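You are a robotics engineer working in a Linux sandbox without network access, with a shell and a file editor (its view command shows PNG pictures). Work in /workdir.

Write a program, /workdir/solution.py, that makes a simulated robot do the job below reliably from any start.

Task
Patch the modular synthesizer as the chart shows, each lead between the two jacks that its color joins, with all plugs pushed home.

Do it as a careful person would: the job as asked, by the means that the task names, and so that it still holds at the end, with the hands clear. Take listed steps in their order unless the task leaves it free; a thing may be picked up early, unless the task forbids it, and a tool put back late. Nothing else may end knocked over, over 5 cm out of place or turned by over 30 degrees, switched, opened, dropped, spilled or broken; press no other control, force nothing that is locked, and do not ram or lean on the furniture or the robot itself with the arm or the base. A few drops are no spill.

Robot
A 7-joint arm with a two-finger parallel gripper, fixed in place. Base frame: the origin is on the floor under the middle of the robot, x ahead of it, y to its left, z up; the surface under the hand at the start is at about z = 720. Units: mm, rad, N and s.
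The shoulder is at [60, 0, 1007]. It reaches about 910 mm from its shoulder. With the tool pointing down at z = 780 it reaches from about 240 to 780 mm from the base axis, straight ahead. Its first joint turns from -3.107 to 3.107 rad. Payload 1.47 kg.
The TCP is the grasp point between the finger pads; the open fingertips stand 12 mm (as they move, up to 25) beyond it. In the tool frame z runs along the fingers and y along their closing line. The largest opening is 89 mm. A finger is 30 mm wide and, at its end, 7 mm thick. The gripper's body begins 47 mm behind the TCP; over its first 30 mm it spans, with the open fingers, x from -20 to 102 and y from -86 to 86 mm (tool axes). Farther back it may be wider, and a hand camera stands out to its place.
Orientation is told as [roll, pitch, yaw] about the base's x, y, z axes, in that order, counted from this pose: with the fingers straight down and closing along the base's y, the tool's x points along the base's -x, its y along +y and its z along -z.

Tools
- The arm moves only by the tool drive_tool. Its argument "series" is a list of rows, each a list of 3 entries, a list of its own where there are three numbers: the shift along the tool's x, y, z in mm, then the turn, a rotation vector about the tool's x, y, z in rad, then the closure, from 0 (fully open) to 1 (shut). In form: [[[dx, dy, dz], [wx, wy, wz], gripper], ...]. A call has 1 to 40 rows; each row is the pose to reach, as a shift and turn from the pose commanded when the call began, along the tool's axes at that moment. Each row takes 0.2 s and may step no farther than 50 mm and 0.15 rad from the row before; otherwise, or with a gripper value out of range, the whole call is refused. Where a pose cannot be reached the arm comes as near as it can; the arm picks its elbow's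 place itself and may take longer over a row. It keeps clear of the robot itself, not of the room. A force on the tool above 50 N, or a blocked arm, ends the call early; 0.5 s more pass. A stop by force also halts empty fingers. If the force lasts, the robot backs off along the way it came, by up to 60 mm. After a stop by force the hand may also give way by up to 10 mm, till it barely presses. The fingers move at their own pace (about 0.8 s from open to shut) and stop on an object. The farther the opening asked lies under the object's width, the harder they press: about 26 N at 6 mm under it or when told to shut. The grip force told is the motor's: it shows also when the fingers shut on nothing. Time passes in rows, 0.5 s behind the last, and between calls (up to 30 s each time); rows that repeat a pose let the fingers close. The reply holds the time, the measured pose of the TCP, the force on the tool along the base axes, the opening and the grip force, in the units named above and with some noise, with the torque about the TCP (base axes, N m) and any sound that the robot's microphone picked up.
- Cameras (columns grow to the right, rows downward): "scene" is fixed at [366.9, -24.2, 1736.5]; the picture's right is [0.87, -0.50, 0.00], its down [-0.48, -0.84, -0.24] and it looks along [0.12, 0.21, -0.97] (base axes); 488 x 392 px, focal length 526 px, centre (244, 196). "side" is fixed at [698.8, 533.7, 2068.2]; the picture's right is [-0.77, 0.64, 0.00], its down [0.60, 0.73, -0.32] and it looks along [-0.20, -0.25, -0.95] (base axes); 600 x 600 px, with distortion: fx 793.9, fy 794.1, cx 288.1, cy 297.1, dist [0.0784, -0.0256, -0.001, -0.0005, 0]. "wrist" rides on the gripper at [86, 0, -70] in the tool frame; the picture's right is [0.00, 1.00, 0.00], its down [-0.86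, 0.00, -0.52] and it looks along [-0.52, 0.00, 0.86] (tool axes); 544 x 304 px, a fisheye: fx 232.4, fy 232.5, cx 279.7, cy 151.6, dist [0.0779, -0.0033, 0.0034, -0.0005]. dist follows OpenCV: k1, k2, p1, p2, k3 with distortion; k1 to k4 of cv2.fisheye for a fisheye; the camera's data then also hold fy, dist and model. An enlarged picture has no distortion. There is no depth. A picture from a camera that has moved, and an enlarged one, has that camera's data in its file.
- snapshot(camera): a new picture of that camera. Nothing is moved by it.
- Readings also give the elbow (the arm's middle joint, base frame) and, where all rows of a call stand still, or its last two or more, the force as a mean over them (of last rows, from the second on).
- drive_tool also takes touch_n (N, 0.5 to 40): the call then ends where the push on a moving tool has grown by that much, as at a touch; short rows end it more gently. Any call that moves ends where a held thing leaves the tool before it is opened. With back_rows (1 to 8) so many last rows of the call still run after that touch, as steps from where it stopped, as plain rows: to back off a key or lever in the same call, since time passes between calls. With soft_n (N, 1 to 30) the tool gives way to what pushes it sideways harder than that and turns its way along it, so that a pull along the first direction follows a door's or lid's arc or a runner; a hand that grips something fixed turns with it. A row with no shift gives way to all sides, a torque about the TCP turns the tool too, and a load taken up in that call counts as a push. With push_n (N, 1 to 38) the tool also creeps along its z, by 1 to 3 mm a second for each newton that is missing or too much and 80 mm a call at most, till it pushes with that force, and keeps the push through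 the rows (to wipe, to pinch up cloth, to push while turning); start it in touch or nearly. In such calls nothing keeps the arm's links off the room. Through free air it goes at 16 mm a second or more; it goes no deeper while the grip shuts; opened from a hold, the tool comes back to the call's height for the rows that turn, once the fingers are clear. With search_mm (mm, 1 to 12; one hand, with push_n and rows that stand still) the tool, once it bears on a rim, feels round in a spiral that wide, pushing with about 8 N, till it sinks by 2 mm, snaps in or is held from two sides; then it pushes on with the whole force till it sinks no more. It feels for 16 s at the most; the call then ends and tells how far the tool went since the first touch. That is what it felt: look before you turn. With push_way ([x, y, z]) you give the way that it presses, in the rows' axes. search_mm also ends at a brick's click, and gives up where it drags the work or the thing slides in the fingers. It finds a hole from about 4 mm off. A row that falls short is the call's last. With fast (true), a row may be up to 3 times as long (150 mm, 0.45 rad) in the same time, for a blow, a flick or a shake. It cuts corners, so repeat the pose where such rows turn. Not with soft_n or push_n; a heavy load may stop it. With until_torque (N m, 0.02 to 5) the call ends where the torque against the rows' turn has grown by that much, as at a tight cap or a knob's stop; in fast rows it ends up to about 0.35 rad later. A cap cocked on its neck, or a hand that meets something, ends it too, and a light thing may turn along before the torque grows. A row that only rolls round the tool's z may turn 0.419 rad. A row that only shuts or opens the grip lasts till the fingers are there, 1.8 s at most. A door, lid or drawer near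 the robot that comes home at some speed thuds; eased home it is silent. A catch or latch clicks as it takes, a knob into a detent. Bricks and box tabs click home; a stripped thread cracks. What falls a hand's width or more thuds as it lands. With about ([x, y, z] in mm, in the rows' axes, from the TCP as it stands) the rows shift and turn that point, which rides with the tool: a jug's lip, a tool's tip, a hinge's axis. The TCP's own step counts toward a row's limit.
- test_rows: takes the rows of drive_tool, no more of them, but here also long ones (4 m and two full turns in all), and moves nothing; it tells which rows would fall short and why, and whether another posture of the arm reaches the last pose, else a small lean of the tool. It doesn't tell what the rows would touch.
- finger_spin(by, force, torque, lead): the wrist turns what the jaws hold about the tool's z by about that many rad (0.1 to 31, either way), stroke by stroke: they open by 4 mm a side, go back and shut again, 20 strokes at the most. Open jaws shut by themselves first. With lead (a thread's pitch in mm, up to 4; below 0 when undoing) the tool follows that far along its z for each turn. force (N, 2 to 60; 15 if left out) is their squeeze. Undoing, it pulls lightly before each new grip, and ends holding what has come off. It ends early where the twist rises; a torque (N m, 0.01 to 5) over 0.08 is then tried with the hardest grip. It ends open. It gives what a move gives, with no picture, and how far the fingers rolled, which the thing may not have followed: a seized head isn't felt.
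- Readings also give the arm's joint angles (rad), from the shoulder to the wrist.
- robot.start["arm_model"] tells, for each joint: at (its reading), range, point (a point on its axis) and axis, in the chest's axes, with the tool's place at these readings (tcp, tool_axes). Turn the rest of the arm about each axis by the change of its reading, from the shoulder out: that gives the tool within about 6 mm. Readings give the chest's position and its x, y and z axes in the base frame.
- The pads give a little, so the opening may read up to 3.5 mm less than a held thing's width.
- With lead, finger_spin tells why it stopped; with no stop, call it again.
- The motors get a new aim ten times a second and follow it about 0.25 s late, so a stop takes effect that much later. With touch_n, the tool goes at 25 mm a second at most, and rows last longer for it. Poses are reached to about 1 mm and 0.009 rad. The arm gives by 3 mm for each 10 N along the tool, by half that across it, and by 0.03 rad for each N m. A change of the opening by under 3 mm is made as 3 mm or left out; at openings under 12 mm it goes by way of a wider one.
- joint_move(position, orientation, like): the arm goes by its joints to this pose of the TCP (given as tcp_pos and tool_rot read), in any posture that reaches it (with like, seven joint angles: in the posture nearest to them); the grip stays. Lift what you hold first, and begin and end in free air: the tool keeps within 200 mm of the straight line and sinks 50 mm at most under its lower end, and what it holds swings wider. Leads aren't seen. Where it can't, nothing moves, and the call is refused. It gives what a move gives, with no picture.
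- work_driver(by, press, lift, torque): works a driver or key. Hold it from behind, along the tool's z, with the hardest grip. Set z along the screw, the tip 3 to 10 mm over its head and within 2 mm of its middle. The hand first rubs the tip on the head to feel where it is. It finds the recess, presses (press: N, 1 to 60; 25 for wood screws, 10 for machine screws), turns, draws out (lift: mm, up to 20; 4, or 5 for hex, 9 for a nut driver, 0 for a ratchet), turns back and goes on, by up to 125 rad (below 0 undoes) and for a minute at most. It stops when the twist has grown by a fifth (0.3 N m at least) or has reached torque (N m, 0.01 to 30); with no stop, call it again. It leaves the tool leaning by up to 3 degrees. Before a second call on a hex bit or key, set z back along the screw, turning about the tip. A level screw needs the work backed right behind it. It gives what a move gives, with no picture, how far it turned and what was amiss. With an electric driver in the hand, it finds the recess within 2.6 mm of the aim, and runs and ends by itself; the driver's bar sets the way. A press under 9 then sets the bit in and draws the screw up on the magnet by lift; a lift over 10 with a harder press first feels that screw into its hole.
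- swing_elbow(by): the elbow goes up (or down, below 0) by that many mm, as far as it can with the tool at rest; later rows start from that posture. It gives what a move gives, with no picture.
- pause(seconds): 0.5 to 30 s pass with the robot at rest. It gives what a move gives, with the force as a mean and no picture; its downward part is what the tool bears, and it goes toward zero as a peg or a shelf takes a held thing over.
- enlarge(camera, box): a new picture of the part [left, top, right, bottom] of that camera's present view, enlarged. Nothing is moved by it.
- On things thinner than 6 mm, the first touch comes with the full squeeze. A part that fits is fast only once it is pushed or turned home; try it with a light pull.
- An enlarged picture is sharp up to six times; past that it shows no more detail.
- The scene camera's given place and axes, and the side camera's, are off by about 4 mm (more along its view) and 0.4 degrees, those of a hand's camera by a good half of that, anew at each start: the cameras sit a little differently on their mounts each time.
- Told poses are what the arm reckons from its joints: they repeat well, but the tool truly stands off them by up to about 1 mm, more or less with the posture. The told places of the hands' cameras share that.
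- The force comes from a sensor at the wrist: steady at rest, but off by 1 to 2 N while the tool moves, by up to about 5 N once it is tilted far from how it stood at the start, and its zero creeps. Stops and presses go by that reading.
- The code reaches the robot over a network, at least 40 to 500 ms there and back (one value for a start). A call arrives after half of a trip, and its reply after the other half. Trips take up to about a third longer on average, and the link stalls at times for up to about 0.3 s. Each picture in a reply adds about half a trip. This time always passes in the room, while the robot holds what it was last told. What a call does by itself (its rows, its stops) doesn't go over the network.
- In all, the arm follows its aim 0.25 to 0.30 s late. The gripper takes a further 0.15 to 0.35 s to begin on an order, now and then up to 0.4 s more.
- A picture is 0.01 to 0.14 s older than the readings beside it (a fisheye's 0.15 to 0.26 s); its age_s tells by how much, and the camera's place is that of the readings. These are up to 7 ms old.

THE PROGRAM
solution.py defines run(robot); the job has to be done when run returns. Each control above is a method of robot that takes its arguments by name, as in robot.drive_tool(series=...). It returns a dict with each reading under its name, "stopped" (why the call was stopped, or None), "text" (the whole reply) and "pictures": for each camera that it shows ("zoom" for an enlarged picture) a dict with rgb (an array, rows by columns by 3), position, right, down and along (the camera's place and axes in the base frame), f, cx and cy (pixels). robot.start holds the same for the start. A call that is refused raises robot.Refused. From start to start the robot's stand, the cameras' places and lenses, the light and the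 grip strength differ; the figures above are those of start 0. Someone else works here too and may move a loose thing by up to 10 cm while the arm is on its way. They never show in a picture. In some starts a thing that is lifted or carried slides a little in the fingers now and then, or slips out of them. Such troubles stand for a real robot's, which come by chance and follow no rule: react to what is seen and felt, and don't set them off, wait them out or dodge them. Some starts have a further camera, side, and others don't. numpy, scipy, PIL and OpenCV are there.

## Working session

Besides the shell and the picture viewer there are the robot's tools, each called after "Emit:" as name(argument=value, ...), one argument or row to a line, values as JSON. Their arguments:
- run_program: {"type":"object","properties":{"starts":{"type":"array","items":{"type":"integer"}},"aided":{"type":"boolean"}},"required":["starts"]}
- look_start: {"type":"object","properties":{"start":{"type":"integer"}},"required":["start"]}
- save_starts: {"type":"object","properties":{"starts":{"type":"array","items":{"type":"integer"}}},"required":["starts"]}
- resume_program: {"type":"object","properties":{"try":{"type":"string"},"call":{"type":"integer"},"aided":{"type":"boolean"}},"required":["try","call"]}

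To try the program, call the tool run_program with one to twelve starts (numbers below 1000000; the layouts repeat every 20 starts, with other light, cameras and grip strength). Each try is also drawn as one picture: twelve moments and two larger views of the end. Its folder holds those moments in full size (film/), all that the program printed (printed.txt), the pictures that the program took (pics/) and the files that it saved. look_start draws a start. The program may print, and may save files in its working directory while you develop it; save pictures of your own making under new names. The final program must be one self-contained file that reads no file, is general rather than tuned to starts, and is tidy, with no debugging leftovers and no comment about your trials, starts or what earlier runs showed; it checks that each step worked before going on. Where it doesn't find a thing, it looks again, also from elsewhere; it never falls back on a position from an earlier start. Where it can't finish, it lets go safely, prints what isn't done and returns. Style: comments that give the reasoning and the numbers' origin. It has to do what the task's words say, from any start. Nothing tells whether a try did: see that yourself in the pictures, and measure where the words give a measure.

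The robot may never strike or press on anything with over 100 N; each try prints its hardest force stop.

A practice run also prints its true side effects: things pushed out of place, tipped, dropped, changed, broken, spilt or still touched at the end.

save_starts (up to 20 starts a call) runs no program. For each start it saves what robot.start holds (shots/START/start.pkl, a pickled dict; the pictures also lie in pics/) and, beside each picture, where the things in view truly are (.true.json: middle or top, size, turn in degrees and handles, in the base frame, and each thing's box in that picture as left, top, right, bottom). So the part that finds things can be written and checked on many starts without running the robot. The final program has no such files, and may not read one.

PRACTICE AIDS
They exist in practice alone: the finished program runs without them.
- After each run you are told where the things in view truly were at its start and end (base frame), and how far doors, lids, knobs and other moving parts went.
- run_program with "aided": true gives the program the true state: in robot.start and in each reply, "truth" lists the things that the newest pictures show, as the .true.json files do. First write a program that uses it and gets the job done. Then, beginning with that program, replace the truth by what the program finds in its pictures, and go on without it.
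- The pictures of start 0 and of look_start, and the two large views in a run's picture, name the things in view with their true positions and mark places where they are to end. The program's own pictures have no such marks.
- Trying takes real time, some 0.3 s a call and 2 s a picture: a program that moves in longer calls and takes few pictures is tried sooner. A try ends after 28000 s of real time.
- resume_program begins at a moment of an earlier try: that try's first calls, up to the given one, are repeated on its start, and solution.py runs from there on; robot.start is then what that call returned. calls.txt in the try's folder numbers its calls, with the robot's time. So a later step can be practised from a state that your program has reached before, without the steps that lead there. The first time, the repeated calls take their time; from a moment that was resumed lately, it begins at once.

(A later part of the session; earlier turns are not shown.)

```bash
cd /workdir && cat src/a_base.py src/b_hand.py
```

```text
"""Patch a modular synthesizer as its chart shows."""
import itertools
from collections import namedtuple

import cv2
import numpy as np
from scipy.ndimage import gaussian_filter1d, map_coordinates, maximum_filter1d
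from scipy.optimize import least_squares, minimize
from scipy.spatial.transform import Rotation

# Lengths are in mm, angles in rad, forces in N.
DEG = np.pi / 180
UP = np.array([0.0, 0.0, 1.0])

# The robot, from its description.
TABLE_Z = 720.0
SHOULDER = np.array([60.0, 0.0, 1007.0])
WRIST_BEHIND = 250.0                 # from the TCP to the wrist joints
WRIST_REACH = 670.0                  # from the shoulder, with the elbow still a little bent
TOOL_AT_ZERO = np.diag([-1.0, 1.0, -1.0])
MAX_OPENING = 89.0
FINGERTIP = 25.0                     # beyond the TCP when the jaws are nearly shut
FINGER_HALF_WIDTH = 15.0
CAMERA_IN_TOOL = np.array([86.0, 0.0, -70.0])

# The synthesizer and its board, as measured. Case axes: x along the rows, y to the back.
PANEL_HEIGHT = 60.0                  # over the table
MAT_DEPTH = 50.0                     # the mat lies this far under the panel
CASE_HALF = np.array([158.0, 75.0])
JACKS = {(col, row): np.array([58.0 * (col - 2), (-36.0, 12.0)[row], 0.0])
         for col in range(5) for row in range(2)}
NUT_RADIUS = 7.0                     # mean radius of the white hexagon round a jack
HOLE_RADIUS = 3.6

# A plug: steel pin, coloured barrel, black boot, then the cord.
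PIN_LENGTH, PIN_RADIUS = 30.0, 3.2
BARREL_LENGTH, BARREL_RADIUS = 32.0, 7.0
BOOT_LENGTH, BOOT_RADIUS = 10.0, 4.5
CORD_LENGTH = 395.0


class Trouble(Exception):
    """A step did not work; the text says which."""


class Stopped(Trouble):
    """A move through free air ended early."""


# ---------------------------------------------------------------- geometry

def unit(v):
    v = np.asarray(v, float)
    return v / np.linalg.norm(v, axis=-1, keepdims=True)


def wrap(angle):
    return (angle + np.pi) % (2 * np.pi) - np.pi


def level(yaw):
    """The horizontal unit vector with this bearing."""
    return np.array([np.cos(yaw), np.sin(yaw), 0.0])


def bearing(v):
    return np.arctan2(v[1], v[0])


def turn(vector):
    return Rotation.from_rotvec(vector).as_matrix()


class Pose(namedtuple('Pose', 'p yaw lean')):
    """A tool pose whose jaws close along a horizontal line, as all of this job's do.

    yaw is the bearing of the camera's side of the hand; lean tips the wrist to that side.
    """

    @property
    def axes(self):
        side = level(self.yaw)
        x = np.cos(self.lean) * side - np.sin(self.lean) * UP
        z = -np.sin(self.lean) * side - np.cos(self.lean) * UP
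        return np.column_stack([x, np.cross(z, x), z])

    @classmethod
    def putting(cls, tool_point, place, yaw, lean):
        """The pose that puts a point of the tool at a place."""
        return cls(place - cls(None, yaw, lean).axes @ tool_point, yaw, lean)

    def moved(self, shift):
        return self._replace(p=self.p + shift)

    def at_height(self, z):
        return self._replace(p=np.array([self.p[0], self.p[1], z]))


class Case(namedtuple('Case', 'origin yaw')):
    """The middle of the panel and the bearing of its rows."""

    @property
    def axes(self):
        return turn(self.yaw * UP)

    def to_base(self, local):
        return self.origin + np.asarray(local, float) @ self.axes.T

    def to_local(self, points):
        return (points - self.origin) @ self.axes

    def jack(self, key):
        return self.to_base(JACKS[key])


# ---------------------------------------------------------------- cameras

class View:
    """A picture with its camera.

    For the hand's camera, mount corrects the told pose (shift, then turn, in the camera's
    axes), gains undo its colour cast, and opening is that of the jaws, which stand in its picture.
    """

    def __init__(self, picture, mount=np.zeros(6), gains=1.0, opening=None):
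        self.picture, self.opening = picture, opening
        self.rgb = np.minimum(np.asarray(picture['rgb']) * gains, 255).astype(np.float32)
        told = np.column_stack([picture['right'], picture['down'], picture['along']])
        told = Rotation.from_matrix(told).as_matrix()
        self.position = np.asarray(picture['position'], float) + told @ mount[:3]
        self.axes = told @ turn(mount[3:])
        self.focal = np.array([picture['f'], picture.get('fy', picture['f'])])
        self.centre = np.array([picture['cx'], picture['cy']])

    def corrected(self, mount, gains=1.0):
        return View(self.picture, mount, gains, self.opening)

    def pixels(self, points):
        q = (points - self.position) @ self.axes
        xy = q[..., :2] / np.maximum(q[..., 2:], 1e-3)
        r2 = np.sum(xy ** 2, axis=-1, keepdims=True) + 1e-12
        k = self.picture.get('dist')
        if self.picture.get('model') == 'fisheye':
            angle = np.arctan(np.sqrt(r2))
            xy = xy * angle * np.polyval([*k[3::-1], 1.0], angle ** 2) / np.sqrt(r2)
        elif k is not None:          # the tangential terms stay under a pixel
            xy = xy * np.polyval([k[1], k[0], 1.0], np.minimum(r2, 1.0))
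        return xy * self.focal + self.centre

    def rays(self, pixels):
        """Directions of pixels of an enlarged picture, which has no distortion."""
        xy = (np.asarray(pixels, float) - self.centre) / self.focal
        return unit(xy @ self.axes[:, :2].T + self.axes[:, 2])

    def sees(self, points):
        """Which points lie in the picture and, for the hand's camera, clear of the fingers."""
        q = (points - self.position) @ self.axes
        uv = self.pixels(points)
        seen = (q[..., 2] > 1) & np.all((uv >= 0) & (uv <= np.array(self.rgb.shape[1::-1]) - 1), -1)
        if self.opening is not None:
            # The fingers begin 5 degrees under the camera's axis and reach to 140 mm from it.
            across, down = q[..., 0] / np.linalg.norm(q, axis=-1), np.arctan2(q[..., 1], q[..., 2])
            seen &= (down < 3 * DEG) | ((np.abs(across) < self.opening / 2 / 140) & (down < 30 * DEG))
        return seen

    def sees_round(self, point, radius):
        return self.sees(point + radius * np.array([level(a) for a in np.arange(8) * 45 * DEG])).all()

    def sample(self, points):
        """The colours at a 2-D array of points."""
        uv = self.pixels(points).astype(np.float32)
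        return cv2.remap(self.rgb, uv[..., 0], uv[..., 1], cv2.INTER_LINEAR, borderMode=cv2.BORDER_REPLICATE)


class Sheet:
    """A grid of points on a plane, for looking at that plane to scale. Rows run along ey."""

    def __init__(self, centre, ex, ey, half, cell):
        self.centre, self.ex, self.ey, self.cell = centre, ex, ey, cell
        self.middle = np.round(np.asarray(half) / cell).astype(int)
        rows, cols = np.mgrid[:2 * self.middle[1] + 1, :2 * self.middle[0] + 1]
        self.points = self.place(np.dstack([cols, rows]))

    def place(self, cells):
        offset = (np.asarray(cells, float) - self.middle) * self.cell
        return self.centre + offset[..., :1] * self.ex + offset[..., 1:] * self.ey

    def cells(self, points):
        offset = points - self.centre
        return np.stack([offset @ self.ex, offset @ self.ey], -1) / self.cell + self.middle

    def disc(self, diameter):
        size = 2 * int(diameter / self.cell / 2) + 1
        return cv2.getStructuringElement(cv2.MORPH_ELLIPSE, (size, size))


def level_sheet(centre, yaw, half, cell):
    return Sheet(centre, level(yaw), level(yaw + 90 * DEG), half, cell)


# ---------------------------------------------------------------- the hand

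def viewing_pose(point, distance, yaw, lean):
    """The pose that has a point in the middle of the picture's half that the fingers leave free."""
    aim = np.array([-np.sin(15 * DEG), 0.0, np.cos(15 * DEG)])
    return Pose.putting(CAMERA_IN_TOOL + distance * aim, point, yaw, lean)


def to_wrist(pose):
    """From the shoulder to the wrist joints."""
    return pose.p - WRIST_BEHIND * pose.axes[:, 2] - SHOULDER


def wrist_bearing(pose):
    """The bearing of the arm's plane."""
    return bearing(to_wrist(pose))


def winding(pose):
    """About how far the last joint is turned from the middle of its range."""
    return wrap(pose.yaw - wrist_bearing(pose))


def heading(pose):
    """The pose's yaw as the last joint gets there: it cannot take the camera across the robot's side."""
    return wrist_bearing(pose) + winding(pose)


def reaching_axes(pose):
    """The pose's axes, tipped towards the robot by as much as it takes to reach it."""
    hinge = level(bearing(pose.p - SHOULDER) - 90 * DEG)
    for tip in np.arange(0, 45) * DEG:
        axes = turn(tip * hinge) @ pose.axes
        if np.linalg.norm(pose.p - WRIST_BEHIND * axes[:, 2] - SHOULDER) < WRIST_REACH:
            break
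    return axes


class Hand:
    """Moves the tool and takes pictures with its camera."""

    def __init__(self, robot):
        self.robot = robot
        self.heard = ''
        self.note(robot.start)
        self.closure = float(np.clip(1 - self.width / MAX_OPENING, 0, 1))
        self.mount, self.gains = np.zeros(6), 1.0
        self.lens = robot.start['pictures']['wrist']
        told = View(self.lens)
        self.camera_place = (told.position - self.p) @ self.axes
        self.camera_axes = self.axes.T @ told.axes

    def note(self, reading):
        self.reading = reading
        self.p = np.array(reading['tcp_pos'], float)
        self.axes = Rotation.from_euler('xyz', reading['tool_rot']).as_matrix() @ TOOL_AT_ZERO
        self.force = np.array(reading.get('mean force', reading['wrist_force']), float)
        self.width = reading['grip_width']
        self.heard += str(reading.get('heard') or '')
        return reading.get('stopped')

    @property
    def pose(self):
        yaw = bearing(self.axes[:, 1]) + 90 * DEG
        return Pose(self.p, yaw, np.arctan2(-self.axes[:, 2] @ level(yaw), -self.axes[2, 2]))

    @property
    def holds_barrel(self):
        return self.closure == 1 and abs(self.width - 2 * BARREL_RADIUS) < 1.5

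    def path(self, stops, step, swing):
        """Poses from here through the stops, at most step and swing apart. Large turns go round the far side."""
        last = self.pose
        wound = -self.reading['joint angles'][6]
        wound += wrap(last.yaw - wrist_bearing(last) - wound)
        poses = []
        for stop in stops:
            by = wrap(stop.yaw - last.yaw)
            plane_by = wrap(wrist_bearing(stop) - wrist_bearing(last))
            if abs(by) > 25 * DEG:
                by = winding(stop) - wound + plane_by
            wound += by - plane_by
            count = max(np.linalg.norm(stop.p - last.p) / step, np.hypot(by, stop.lean - last.lean) / swing, 1)
            count = int(np.ceil(count))
            poses += [Pose(last.p + (stop.p - last.p) * f, last.yaw + by * f, last.lean + (stop.lean - last.lean) * f)
                      for f in np.arange(1, count + 1) / count]
            last = poses[-1]
        return poses

    def offsets(self, poses):
        """The shifts and turns from here to the poses, six numbers each, beginning with here."""
        offsets = [np.zeros(6)]
        for pose in poses:
            vector = Rotation.from_matrix(self.axes.T @ reaching_axes(pose)).as_rotvec()
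            if np.linalg.norm(vector - offsets[-1][3:]) > np.pi:         # carry on past half a turn
                vector -= 2 * np.pi * unit(vector)
            offsets.append(np.r_[(pose.p - self.p) @ self.axes, vector])
        return offsets

    def series(self, offsets):
        return [[offset[:3].tolist(), offset[3:].tolist(), self.closure] for offset in offsets]

    def can_reach(self, *stops):
        try:
            reply = self.robot.test_rows(series=self.series(self.offsets(self.path(stops, 200, 0.6))[1:]))
        except self.robot.Refused:
            return False
        return not reply.get('would fall short')

    def drive(self, poses, **options):
        """Goes through as many of the poses as one call takes. Tells how many, and why it was stopped."""
        rows, count = [], 0
        for before, offset in itertools.pairwise(self.offsets(poses[:39])):
            by = offset - before
            parts = int(max(np.linalg.norm(by[:3]) / 48, np.linalg.norm(by[3:]) / 0.145)) + 1
            # Well under half a turn a call, so that the rows' rotation vectors step evenly.
            if rows and (len(rows) + parts > 39 or np.linalg.norm(offset[3:]) > 2.3):
                break
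            rows += [before + by * part / parts for part in range(1, parts + 1)]
            count += 1
        return count, self.note(self.robot.drive_tool(series=self.series(rows + rows[-1:]), **options))

    def move(self, *stops, step=40, insist=False, **options):
        """Goes through the stops in free air and comes to rest.

        With insist it goes on after a stop by force, unless it is stopped again at once: the
        sensor's zero shifts by up to 5 N as the hand tilts.
        """
        poses, width, stalled = self.path(stops, step, 0.125), self.width, np.inf
        while poses:
            count, stopped = self.drive(poses, **options)
            if stopped:
                if not insist or abs(self.width - width) > 2 or np.linalg.norm(self.p - stalled) < 20:
                    raise Stopped(f"a move was {stopped.split(';')[0]}")
                stalled = self.p
                count = np.argmin([np.linalg.norm(offset * [1, 1, 1, 100, 100, 100])
                                   for offset in self.offsets(poses[:count])[1:]])
            elif np.linalg.norm(self.p - poses[count - 1].p) > 12:
                raise Trouble('the arm fell short of its aim')
            poses = poses[count:]

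    def settle(self, pose, within):
        """Repeats a short move until it is there: the joints stick by up to a millimetre."""
        for _ in range(3):
            if np.linalg.norm(self.p - pose.p) < within:
                return
            self.move(pose)

    def shift(self, by, step=20, rest=1, **options):
        """A straight move from the commanded pose, which may press on something. Tells a stop."""
        count = int(np.clip(np.ceil(np.linalg.norm(by) / step), 1, 40 - rest))
        shares = [*(np.arange(1, count + 1) / count)] + [1.0] * rest
        rows = np.outer(shares, np.r_[by @ self.axes, 0, 0, 0])
        return self.note(self.robot.drive_tool(series=self.series(rows), **options))

    def press(self, force, seconds, **options):
        """Presses straight down and gives way sideways: a side load binds a pin in its jack."""
        return self.shift(np.zeros(3), rest=round(seconds / 0.2), push_n=force, soft_n=1,
                          push_way=(-UP @ self.axes).tolist(), **options)

    def grip(self, opening):
        self.closure = 1 - opening / MAX_OPENING
        self.shift(np.zeros(3), rest=2)

    def snapshot(self):
        return View(self.robot.snapshot(camera='wrist')['pictures']['wrist'], self.mount, self.gains, self.width)

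    def zoom(self, point, radius):
        """An enlarged picture of what lies within radius of a point."""
        right, down, along = (self.axes @ self.camera_axes).T
        now = View({**self.lens, 'position': self.p + self.axes @ self.camera_place,
                    'right': right, 'down': down, 'along': along}, self.mount)
        size = np.array(now.rgb.shape[1::-1])
        half = np.clip(now.focal[0] * np.arctan2(radius, np.linalg.norm(point - now.position)), 30, size[1] / 2)
        middle = np.clip(now.pixels(point), half, size - half)
        box = [int(v) for v in np.r_[middle - half, middle + half]]
        picture = self.robot.enlarge(camera='wrist', box=box)['pictures']['zoom']
        return View(picture, self.mount, self.gains, self.width)
```

```bash
cd /workdir && cat src/c_case.py src/d_see.py
```

```text
# ---------------------------------------------------------------- finding the case

def ring_response(view, sheet):
    """How much each cell looks like the middle of a jack: a white ring on a dark ground."""
    reach = int(10.5 / sheet.cell)
    radius = sheet.cell * np.hypot(*np.mgrid[-reach:reach + 1, -reach:reach + 1])
    ring = np.clip(0.5 + np.minimum(radius - HOLE_RADIUS, NUT_RADIUS - radius) / sheet.cell, 0, 1)
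    grey = view.sample(sheet.points).mean(2)
    ring = ring.astype(np.float32)
    fit = cv2.matchTemplate(grey, ring, cv2.TM_CCOEFF_NORMED)
    contrast = cv2.matchTemplate(grey, ring, cv2.TM_CCOEFF) / (ring.var() * ring.size)
    # A nut is over 100 grey levels brighter than the panel; faint rings are grain or carpet.
    response = np.pad(fit * np.clip(contrast / 40, 0, 1), reach)
    return response * view.sees(sheet.points)


def find_case(views, panel_z):
    """The case's rough place from distant views: where most rings fit the pattern of the jacks."""
    sheet = level_sheet(np.array([350.0, 0.0, panel_z]), 0.0, (600, 900), 1.5)
    pattern = np.array(list(JACKS.values()))
    best, best_score = None, 3.0     # six rings that fit half-way, at least
    for view in views:
        response = ring_response(view, sheet)
        nearby = cv2.dilate(response, sheet.disc(7))
        rows, cols = np.nonzero((response == cv2.dilate(response, sheet.disc(20))) & (response > 0.35))
        strongest = np.argsort(-response[rows, cols])[:50]
        rings = sheet.points[rows[strongest], cols[strongest]]
        for a, b in itertools.permutations(rings, 2):
            apart = np.linalg.norm(b - a) / 58.0
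            # The panel faces the robot, so its back is the far side.
            if round(apart) not in (2, 3, 4) or abs(apart - round(apart)) > 0.08 or np.cross(b - a, a)[2] < 0:
                continue
            axes = turn(bearing(b - a) * UP)
            origins = (a + b) / 2 - (pattern + [29.0 * round(apart), 0, 0]) @ axes.T
            cells = np.round(sheet.cells(origins[:, None] + pattern @ axes.T)).astype(int)
            cells = np.clip(cells, 0, 2 * sheet.middle)
            scores = nearby[cells[..., 1], cells[..., 0]].sum(1)
            if scores.max() > best_score:
                best, best_score = Case(origins[scores.argmax()], bearing(b - a)), scores.max()
    return best


def find_nut(view, near, slack):
    """The middle of the bare, whole nut within slack of a point on the panel, or None."""
    sheet = level_sheet(near, 0.0, (slack + 11, slack + 11), 0.2)
    if not view.sees_round(near, 9):
        return None
    grey = cv2.GaussianBlur(view.sample(sheet.points).mean(2), (0, 0), 1.0)
    dark, bright = np.percentile(grey, [30, 97])
    for share in (0.5, 0.35, 0.65):  # a shadow may lie over the nut or over the print beside it
        mask = (grey > dark + share * (bright - dark)).astype(np.uint8)
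        for outline in cv2.findContours(mask, cv2.RETR_LIST, cv2.CHAIN_APPROX_NONE)[0]:
            moments = cv2.moments(outline)
            if moments['m00'] < 100:
                continue
            middle = np.array([moments['m10'], moments['m01']]) / moments['m00']
            radii = np.linalg.norm(outline[:, 0] - middle, axis=1) * sheet.cell
            place = sheet.place(middle)
            if (NUT_RADIUS - 1.3 < radii.min() and radii.max() < NUT_RADIUS + 1.6
                    and np.linalg.norm(place - near) < slack and not mask[int(middle[1]), int(middle[0])]):
                return place
    return None


def sight_jacks(view, case, slack):
    """{jack: pixel} for the free jacks that a view shows."""
    places = {key: find_nut(view, case.jack(key), slack) for key in JACKS}
    return {key: view.pixels(place) for key, place in places.items() if place is not None}


def calibrate(sightings, case):
    """The case's pose and the hand camera's mounting error that explain all sightings at once."""
    def errors(v):
        guess, out = Case(v[:3], v[3]), []
        for view, seen in sightings:
            view = view.corrected(v[4:])
            for key, pixel in seen.items():
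                scale = np.linalg.norm(guess.jack(key) - view.position) / view.focal
                out.extend((view.pixels(guess.jack(key)) - pixel) * scale)
        # In mm on the panel; the mount is known to about 2.5 mm and 0.25 degrees.
        return np.r_[out, 0.3 * v[4:7] / 2.5, 0.3 * v[7:] / (0.25 * DEG)]

    fit = least_squares(errors, np.r_[case.origin, case.yaw, np.zeros(6)], loss='soft_l1', f_scale=0.5,
                        x_scale=[1, 1, 1, 0.01, 1, 1, 1, 0.01, 0.01, 0.01])
    return Case(fit.x[:3], fit.x[3]), fit.x[4:], np.sqrt(np.mean(fit.fun[:-6] ** 2))


def white_balance(views, case):
    """The gains of red, green and blue that make the panel a neutral grey."""
    points = level_sheet(case.origin, case.yaw, CASE_HALF - 15, 2.0).points
    grey = np.median(np.vstack([view.sample(points)[view.sees(points)] for view in views]), axis=0)
    return grey.max() / grey


def print_on(view, sheet):
    """How much brighter than its surroundings each cell of a sheet is: the panel's white print."""
    pale = np.log(view.sample(sheet.points).min(2) + 15)
    return np.minimum(cv2.morphologyEx(pale, cv2.MORPH_TOPHAT, sheet.disc(5)), 0.8)


class PanelMap:
    """The print of the bare panel. It finds the case again when plugs and cords cover the jacks."""

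    def __init__(self, views, case):
        sheet = level_sheet(case.origin, case.yaw, CASE_HALF - [10, 3], 0.5)
        layers = np.ma.array([print_on(view, sheet) for view in views],
                             mask=[~view.sees(sheet.points) for view in views])
        self.image = np.ma.median(layers, axis=0).filled(0).astype(np.float32)
        self.points = case.to_local(sheet.points[self.image > 0.4])

    def locate(self, view, case, reach, turns):
        """The case within reach and one of the turns of a pose, or None where too little fits."""
        coarse = cv2.resize(self.image, None, fx=1 / 3, fy=1 / 3, interpolation=cv2.INTER_AREA)
        found = []
        for by in turns:
            sheet = level_sheet(case.origin, case.yaw + by, CASE_HALF + reach, 1.5)
            fit = cv2.matchTemplate(print_on(view, sheet) * view.sees(sheet.points), coarse, cv2.TM_CCOEFF)
            _, score, _, corner = cv2.minMaxLoc(fit)
            found.append((score, by, sheet.place(corner + (np.array(coarse.shape[::-1]) - 1) / 2)))
        _, by, origin = max(found, key=lambda entry: entry[0])
        sheet = level_sheet(origin, case.yaw + by, CASE_HALF, 0.5)
        points = self.points[view.sees(Case(origin, case.yaw + by).to_base(self.points))]
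        if len(points) < 0.2 * len(self.points):
            return None
        image = cv2.GaussianBlur(print_on(view, sheet), (0, 0), 1.5)

        def moved(v):
            return Case(origin + [v[0], v[1], 0.0], case.yaw + by + v[2] / 100)

        def brightness(v):
            return map_coordinates(image, sheet.cells(moved(v).to_base(points)).T[::-1], order=1).mean()

        best = minimize(lambda v: -brightness(v), np.zeros(3), method='Nelder-Mead',
                        options={'initial_simplex': np.vstack([np.zeros(3), np.eye(3)]), 'xatol': 0.03}).x
        # A true fit is about twice as bright as one that is a letter's width off.
        return moved(best) if brightness(best) > 1.55 * brightness(best + [5, 5, 0]) else None


# ---------------------------------------------------------------- colours and the chart

HUES = {'red': 4.0, 'yellow': 47.0, 'green': 131.0, 'blue': 219.0}      # degrees
COLOURS = (*HUES, 'white')


def colour_mask(rgb, colour, white_from):
    """Where a picture has a lead's colour. White is what is pale and brighter than white_from."""
    hue, saturation, value = np.moveaxis(cv2.cvtColor(rgb, cv2.COLOR_RGB2HSV), -1, 0)
    if colour == 'white':
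        mask = (saturation < 0.22) & (value > white_from)
    else:
        # The leads' saturation is over 0.45, the bench's under 0.25; overexposure bleaches them.
        vivid = saturation > np.interp(value, [235, 252], [0.33, 0.1])
        mask = (np.abs((hue - HUES[colour] + 180) % 360 - 180) < 22) & vivid & (value > 20)
    return mask.astype(np.uint8)


def chart_sheet(case):
    """The plane in which the chart stands: behind the case, leaning back by 30 degrees."""
    return Sheet(case.to_base([0.0, 216.0, 68.0]), case.axes[:, 0],
                 case.axes @ [0.0, np.sin(30 * DEG), np.cos(30 * DEG)], (330, 190), 1.5)


def read_chart(view, case):
    """{colour: its two jacks}, or None. The chart draws each jack as a disc of its lead's colour."""
    sheet = chart_sheet(case)
    rgb, seen = view.sample(sheet.points), view.sees(sheet.points)
    if not seen.any():
        return None
    paper = np.percentile(rgb.mean(2)[seen], 95)

    def share(mask, inner, outer):
        """How much of the ring between two radii round each cell the mask covers."""
        reach = int(outer / sheet.cell)
        radius = sheet.cell * np.hypot(*np.mgrid[-reach:reach + 1, -reach:reach + 1])
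        ring = ((radius >= inner) & (radius <= outer)).astype(np.float32)
        return cv2.filter2D(mask.astype(np.float32), -1, ring / ring.sum())

    # The discs are 22 mm wide, on dark grey; the legend's squares and the room are not.
    dark_grey = seen & (rgb.max(2) < 0.7 * paper) & (np.ptp(rgb, axis=2) < 0.2 * rgb.max(2))
    on_drawing = share(dark_grey, 14, 19) > 0.55
    discs = []
    for colour in COLOURS:
        cover = share(colour_mask(rgb, colour, 0.8 * paper) & seen, 0, 9.5) * on_drawing
        for _ in range(2):
            row, col = np.unravel_index(cover.argmax(), cover.shape)
            if cover[row, col] < 0.5:                    # a drawn cord alone covers a third
                return None
            discs.append((row * sheet.cell, col * sheet.cell, colour))
            cv2.circle(cover, (int(col), int(row)), int(25 / sheet.cell), 0, -1)
    discs.sort()
    rows = [sorted(half, key=lambda disc: disc[1]) for half in (discs[:5], discs[5:])]
    across = np.array([[disc[1] for disc in row] for row in rows])
    pitch = np.diff(across).mean()
    if np.abs(np.diff(across) - pitch).max() > 0.3 * pitch or np.abs(across[0] - across[1]).max() > 0.4 * pitch:
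        return None
    return {colour: [(col, row) for col, row in JACKS if rows[row][col][2] == colour] for colour in COLOURS}


# ---------------------------------------------------------------- plugs that lie about

class Plug(namedtuple('Plug', 'middle axis')):
    """The middle of a plug's barrel and the direction of its pin."""

    def along(self, distance):
        return self.middle + np.multiply.outer(distance, self.axis)

    @property
    def tip(self):
        return self.along(BARREL_LENGTH / 2 + PIN_LENGTH)

    @property
    def angle(self):
        """Of a plug in tool axes: the lean of the hand that sets it upright."""
        return np.arctan2(self.axis[0], self.axis[2])


def silhouette(plug, eye):
    """Points on the outline of the barrel as seen from eye, and the outward direction at each."""
    ahead = (eye - plug.middle) @ plug.axis
    abeam = eye - plug.along(ahead)
    near, across = unit(abeam), unit(np.cross(plug.axis, abeam))
    graze = np.arccos(BARREL_RADIUS / np.linalg.norm(abeam))
    points, normals = [], []
    for side in (-1, 1):
        radial = np.cos(graze) * near + side * np.sin(graze) * across
        for station in np.linspace(-13, 14, 10):
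            points.append(plug.along(station) + BARREL_RADIUS * radial)
            normals.append(radial)
    for end, rounding in ((1, 0.1), (-1, 1.2)):          # the rim at the boot is rounded
        # Of an end that faces the eye the far rim shows, but not behind the pin or the boot.
        facing = end * ahead > BARREL_LENGTH / 2
        for angle in np.array([40, 47, 54, 61, 68] if facing else [5, 18, 31, 44, 57]) * DEG:
            for side in (-1, 1):
                radial = (-1 if facing else 1) * np.cos(angle) * near + side * np.sin(angle) * across
                point = plug.along(end * (BARREL_LENGTH / 2 - rounding)) + (BARREL_RADIUS - rounding) * radial
                normal = unit(np.cross(point - eye, np.cross(plug.axis, radial)))
                normal *= np.sign(normal @ (radial + end * plug.axis))
                points.append(point + rounding * normal)
                normals.append(normal)
    return np.array(points), np.array(normals)


def likeness(rgb, colour):
    """A measure that falls from a barrel to whatever is behind it, and mixes as light does."""
    if colour == 'white':
        return rgb.mean(-1)
    return rgb @ np.cos((HUES[colour] - np.array([0, 120, 240])) * DEG)


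def fit_plug(view, colour, plug, expected, hidden=None):
    """Fits a barrel to the edges round a guess. Gives the plug and the share of edges that agree.

    One picture tells little about range and slope, so expected(plug) lists what is known
    besides: (derivative by shift and turn, error, standard deviation). hidden(points)
    tells which points of the outline cannot be seen.
    """
    for reach in (3.0, 2.0, 1.2, 0.8):
        points, normals = silhouette(plug, view.position)
        if hidden:
            shown = ~hidden(points)
            points, normals = points[shown], normals[shown]
        offsets = np.arange(-reach - 0.4, reach + 0.45, 0.1)
        tangents = unit(np.cross(normals, points - view.position))
        lines = points[:, None] + offsets[:, None] * normals[:, None]
        profiles = np.mean([likeness(view.sample(lines + slide * tangents[:, None]), colour)
                            for slide in (-0.4, 0.0, 0.4)], 0)
        fall = np.maximum(-np.gradient(gaussian_filter1d(profiles, 1.5, axis=1), axis=1), 0)[:, 2:-2] + 1e-6
        peak = fall.max(1, keepdims=True)
        near_peak = np.abs(np.arange(fall.shape[1]) - fall.argmax(1)[:, None]) < 5
        weights = np.maximum(fall - 0.6 * peak, 0) * near_peak
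        edges = weights @ offsets[2:-2] / weights.sum(1)
        clear = peak[:, 0] > 0.15 * np.median(peak)
        slopes = np.hstack([normals, np.cross(points - plug.middle, normals)])
        known = [*expected(plug), (np.r_[0, 0, 0, plug.axis], 0.0, 0.01)]
        step = np.zeros(6)
        for tolerance in reach * np.array([1.0, 0.5, 0.25, 0.25]):
            weight = clear / np.sqrt(1 + ((edges - slopes @ step) / tolerance) ** 2) / 0.2
            step = np.linalg.lstsq(np.vstack([slopes * weight[:, None], [d / sd for d, _, sd in known]]),
                                   np.r_[edges * weight, [-error / sd for _, error, sd in known]], rcond=None)[0]
        plug = Plug(plug.middle + step[:3], turn(step[3:]) @ plug.axis)
    return plug, np.mean(clear & (np.abs(edges - slopes @ step) < 0.35))


def lying_at(z):
    """What to expect of a plug on a level surface; it may lie on a cord or lean on an edge."""
    return lambda plug: [(np.r_[UP, 0, 0, 0], plug.middle[2] - z, 4.0),
                         (np.r_[0, 0, 0, np.cross(plug.axis, UP)], plug.axis[2], 0.1)]


def pin_evidence(view, plug, colour):
    """Above zero where the pin is at the end that plug says: the other has a black boot and a cord."""
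    across = unit(np.cross(plug.axis, view.position - plug.middle))
    near = np.cross(across, plug.axis)

    def patch(end, first, last, radius, half_width):
        """The side that faces the camera, from first to last beyond an end of the barrel."""
        centres = plug.along(end * (BARREL_LENGTH / 2 + np.linspace(first, last, 8))) + radius * near
        return view.sample(centres[:, None] + np.outer(np.linspace(-half_width, half_width, 13), across))

    barrel = likeness(patch(1, -24, -8, 6.5, 3), colour).mean()
    shine, cord = [], []
    for end in (1, -1):
        shine.append(np.sort(patch(end, 3, 8.5, 3.2, 2.2).mean((1, 2)))[:4].mean())
        # A cord has the barrel's colour over 3 mm of its width; a pin's glint is narrower.
        cord.append(np.clip(np.sort(likeness(patch(end, 12, 17, 2, 3), colour))[:, -6].mean() / barrel, 0, 1))
    return np.log((shine[0] + 5) / (shine[1] + 5)) + 1.5 * (cord[1] - cord[0])


def find_plugs(view, colour, sheet):
    """The plugs of a colour that lie at about a level sheet's height."""
    rgb, seen = view.sample(sheet.points), view.sees(sheet.points)
    if not seen.any():
        return []
    ground = np.median(rgb.max(2)[seen])
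    whole = cv2.erode(seen.astype(np.uint8), sheet.disc(3), borderValue=0)
    plugs = []
    for white_from in ground * np.array([1.35, 1.6, 1.15, 2.1] if colour == 'white' else [0]):
        # Opening drops the cords (4 mm) and leaves the barrels (14 mm).
        mask = cv2.morphologyEx(colour_mask(rgb, colour, white_from) * seen, cv2.MORPH_OPEN, sheet.disc(5.5))
        mask &= cv2.dilate(cv2.morphologyEx(mask, cv2.MORPH_OPEN, sheet.disc(9.5)), sheet.disc(3))
        for contour in cv2.findContours(mask, cv2.RETR_EXTERNAL, cv2.CHAIN_APPROX_NONE)[0]:
            middle, size, angle = cv2.minAreaRect(contour)
            width, length = np.sort(size) * sheet.cell
            if not (10.5 < width < 23 and 19 < length < 50 and 1.3 < length / width < 3.3
                    and cv2.contourArea(contour) > 0.75 * size[0] * size[1]
                    and whole[contour[:, 0, 1], contour[:, 0, 0]].all()):
                continue
            angle = angle * DEG + (90 * DEG if size[0] < size[1] else 0)
            plug = Plug(sheet.place(middle), np.cos(angle) * sheet.ex + np.sin(angle) * sheet.ey)
            evidence = pin_evidence(view, plug, colour)
            plug, agreed = fit_plug(view, colour, plug._replace(axis=np.copysign(1, evidence) * plug.axis),
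                                    lying_at(sheet.centre[2]))
            if (agreed > 0.6 and pin_evidence(view, plug, colour) > 0.4
                    and all(np.linalg.norm(other.middle - plug.middle) > 10 for other in plugs)):
                plugs.append(plug)
    return plugs


def swung_plug(angle, x=0.4, z=13.5):
    """A plug in tool axes, at this angle from the tool's z. It turns about a point near its front."""
    axis = np.array([np.sin(angle), 0.0, np.cos(angle)])
    return Plug(np.array([x, 0.0, z]) - 10 * axis, axis)


def held_plug(view, colour, origin, axes):
    """How the swung plug sits in the tool, whose pose is given; None where its boot is not seen.

    The camera looks along the plane in which the plug turns, so the angle shows only in how
    the boot and the barrel are foreshortened.
    """
    eye = (view.position - origin) @ axes

    def sights(plug):
        """The directions of the barrel's front rim and of the boot's two ends."""
        near = np.cross([0, 1, 0], plug.axis)
        rays = plug.along(np.array([16.0, -16.2, -16.2, -26.1])) + np.outer([6.8, 6.2, 4.5, 3.0], near) - eye
        front, rim, base, end = np.arctan2(-rays[:, 0], rays[:, 2])
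        return np.array([front, max(rim, base), end])            # the rear rim may hide the boot's base

    step = 0.04 * DEG
    usual = sights(swung_plug(SWUNG_ANGLE))
    angles = np.arange(usual[0] - 9 * DEG, usual[2] + 7 * DEG, step)
    line = eye * [1, 0, 1] + 112 * np.column_stack([-np.sin(angles), 0 * angles, np.cos(angles)])

    def rise(offsets, measure):
        rgb = view.sample(origin + (line[:, None] + np.outer(offsets, [0, 1, 0])) @ axes.T)
        return np.gradient(gaussian_filter1d(measure(rgb).mean(1), 2.5))

    def edge(slope, near, within):
        peak = np.argmax(np.where(np.abs(angles - near) < within, slope, -np.inf))
        weights = np.maximum(slope - 0.5 * slope[peak], 0) * (np.abs(angles - angles[peak]) < 4.5 * step) + 1e-12
        return weights @ angles / weights.sum()

    # The boot is a black stretch of about the usual length between the barrel and the cord.
    middle = rise(np.linspace(-1.2, 1.2, 7), lambda rgb: np.log(rgb.max(-1) + 8))
    length = round((usual[2] - usual[1]) / step)
    both = np.minimum(-middle[:-length], maximum_filter1d(middle, 45)[length:])
    both[np.abs(angles[:-length] - usual[1]) > 6 * DEG] = 0
    if both.max() < 0.01:
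        return None
    rear = edge(-middle, angles[both.argmax()], 0.4 * DEG)
    coloured = rise(np.linspace(-2.5, 2.5, 9), lambda rgb: likeness(rgb, colour) / (rgb.mean(-1) + 10))
    seen = np.array([edge(coloured, rear + usual[0] - usual[1], 1.3 * DEG), rear,
                     edge(middle, rear + usual[2] - usual[1], 0.9 * DEG)])

    def errors(v):
        miss = sights(swung_plug(*v)) - seen
        slide = swung_plug(v[0]).axis[::2]
        moved = v[1:] - swung_plug(SWUNG_ANGLE).along(10.0)[::2]
        # Each over its standard deviation: the three edges, then how plugs usually end up.
        return [miss[1] / (0.2 * DEG), (miss[2] - miss[1]) / (0.06 * DEG), (miss[0] - miss[1]) / (0.13 * DEG),
                (v[0] - SWUNG_ANGLE) / (3 * DEG), moved @ slide / 2.0, moved @ [slide[1], -slide[0]] / 0.7]

    return swung_plug(*least_squares(errors, [SWUNG_ANGLE, 0.4, 13.5], loss='soft_l1', x_scale=[0.03, 1, 1]).x)


# ---------------------------------------------------------------- what is at a jack

def cords_near(view, jack):
    """The points round a free jack that cords hide from a camera straight over it."""
    sheet = level_sheet(jack, 0.0, (48, 48), 0.5)
    rgb = view.sample(sheet.points)
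    panel, white = np.percentile(rgb.max(2), [35, 98])
    mask = np.max([colour_mask(rgb, colour, (panel + white) / 2) for colour in COLOURS], 0)
    mask[np.linalg.norm(sheet.points - jack, axis=2) < NUT_RADIUS + 2.5] = 0
    # Opening drops the print (2 mm) and leaves the cords (4 mm).
    count, labels, stats, _ = cv2.connectedComponentsWithStats(cv2.morphologyEx(mask, cv2.MORPH_OPEN, sheet.disc(3)))
    large = [label for label in range(1, count) if stats[label, cv2.CC_STAT_AREA] * sheet.cell ** 2 > 45]
    return sheet.points[np.isin(labels, large)]


def standing_height(view, colour, jack):
    """How far a plug in a jack stands out of it, as seen aslant; None where none is seen there."""
    near = level(bearing(view.position - jack))
    heights = np.arange(-6, 72, 0.5)
    points = (jack + BOOT_RADIUS * near + heights[:, None, None] * UP
              + np.outer(np.linspace(-2.0, 2.0, 7), np.cross(UP, near)))
    if not view.sees(points).all():
        return None
    rgb = view.sample(points)
    bright = np.median(rgb.max(2), 1)
    coloured = colour_mask(rgb, colour, 0.55 * np.percentile(bright, 75)).mean(1)

    def mean(values, top, first, last):
        return values[(heights > top + first) & (heights <= top + last)].mean()

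    # The barrel has its colour from end to end, and its top is a sharp edge against the black boot.
    tops = [top for top in np.arange(-5, 30, 0.5) + BARREL_LENGTH
            if mean(coloured, top, -28, 0) > 0.7 and mean(coloured, top, -3, 0) > 0.6
            and mean(bright, top, 1.5, 6) < 0.55 * mean(bright, top, -28, 0)]
    if not tops:
        return None
    return max(tops, key=lambda top: mean(bright, top, -3, 0) - mean(bright, top, 0, 3)) - BARREL_LENGTH
```

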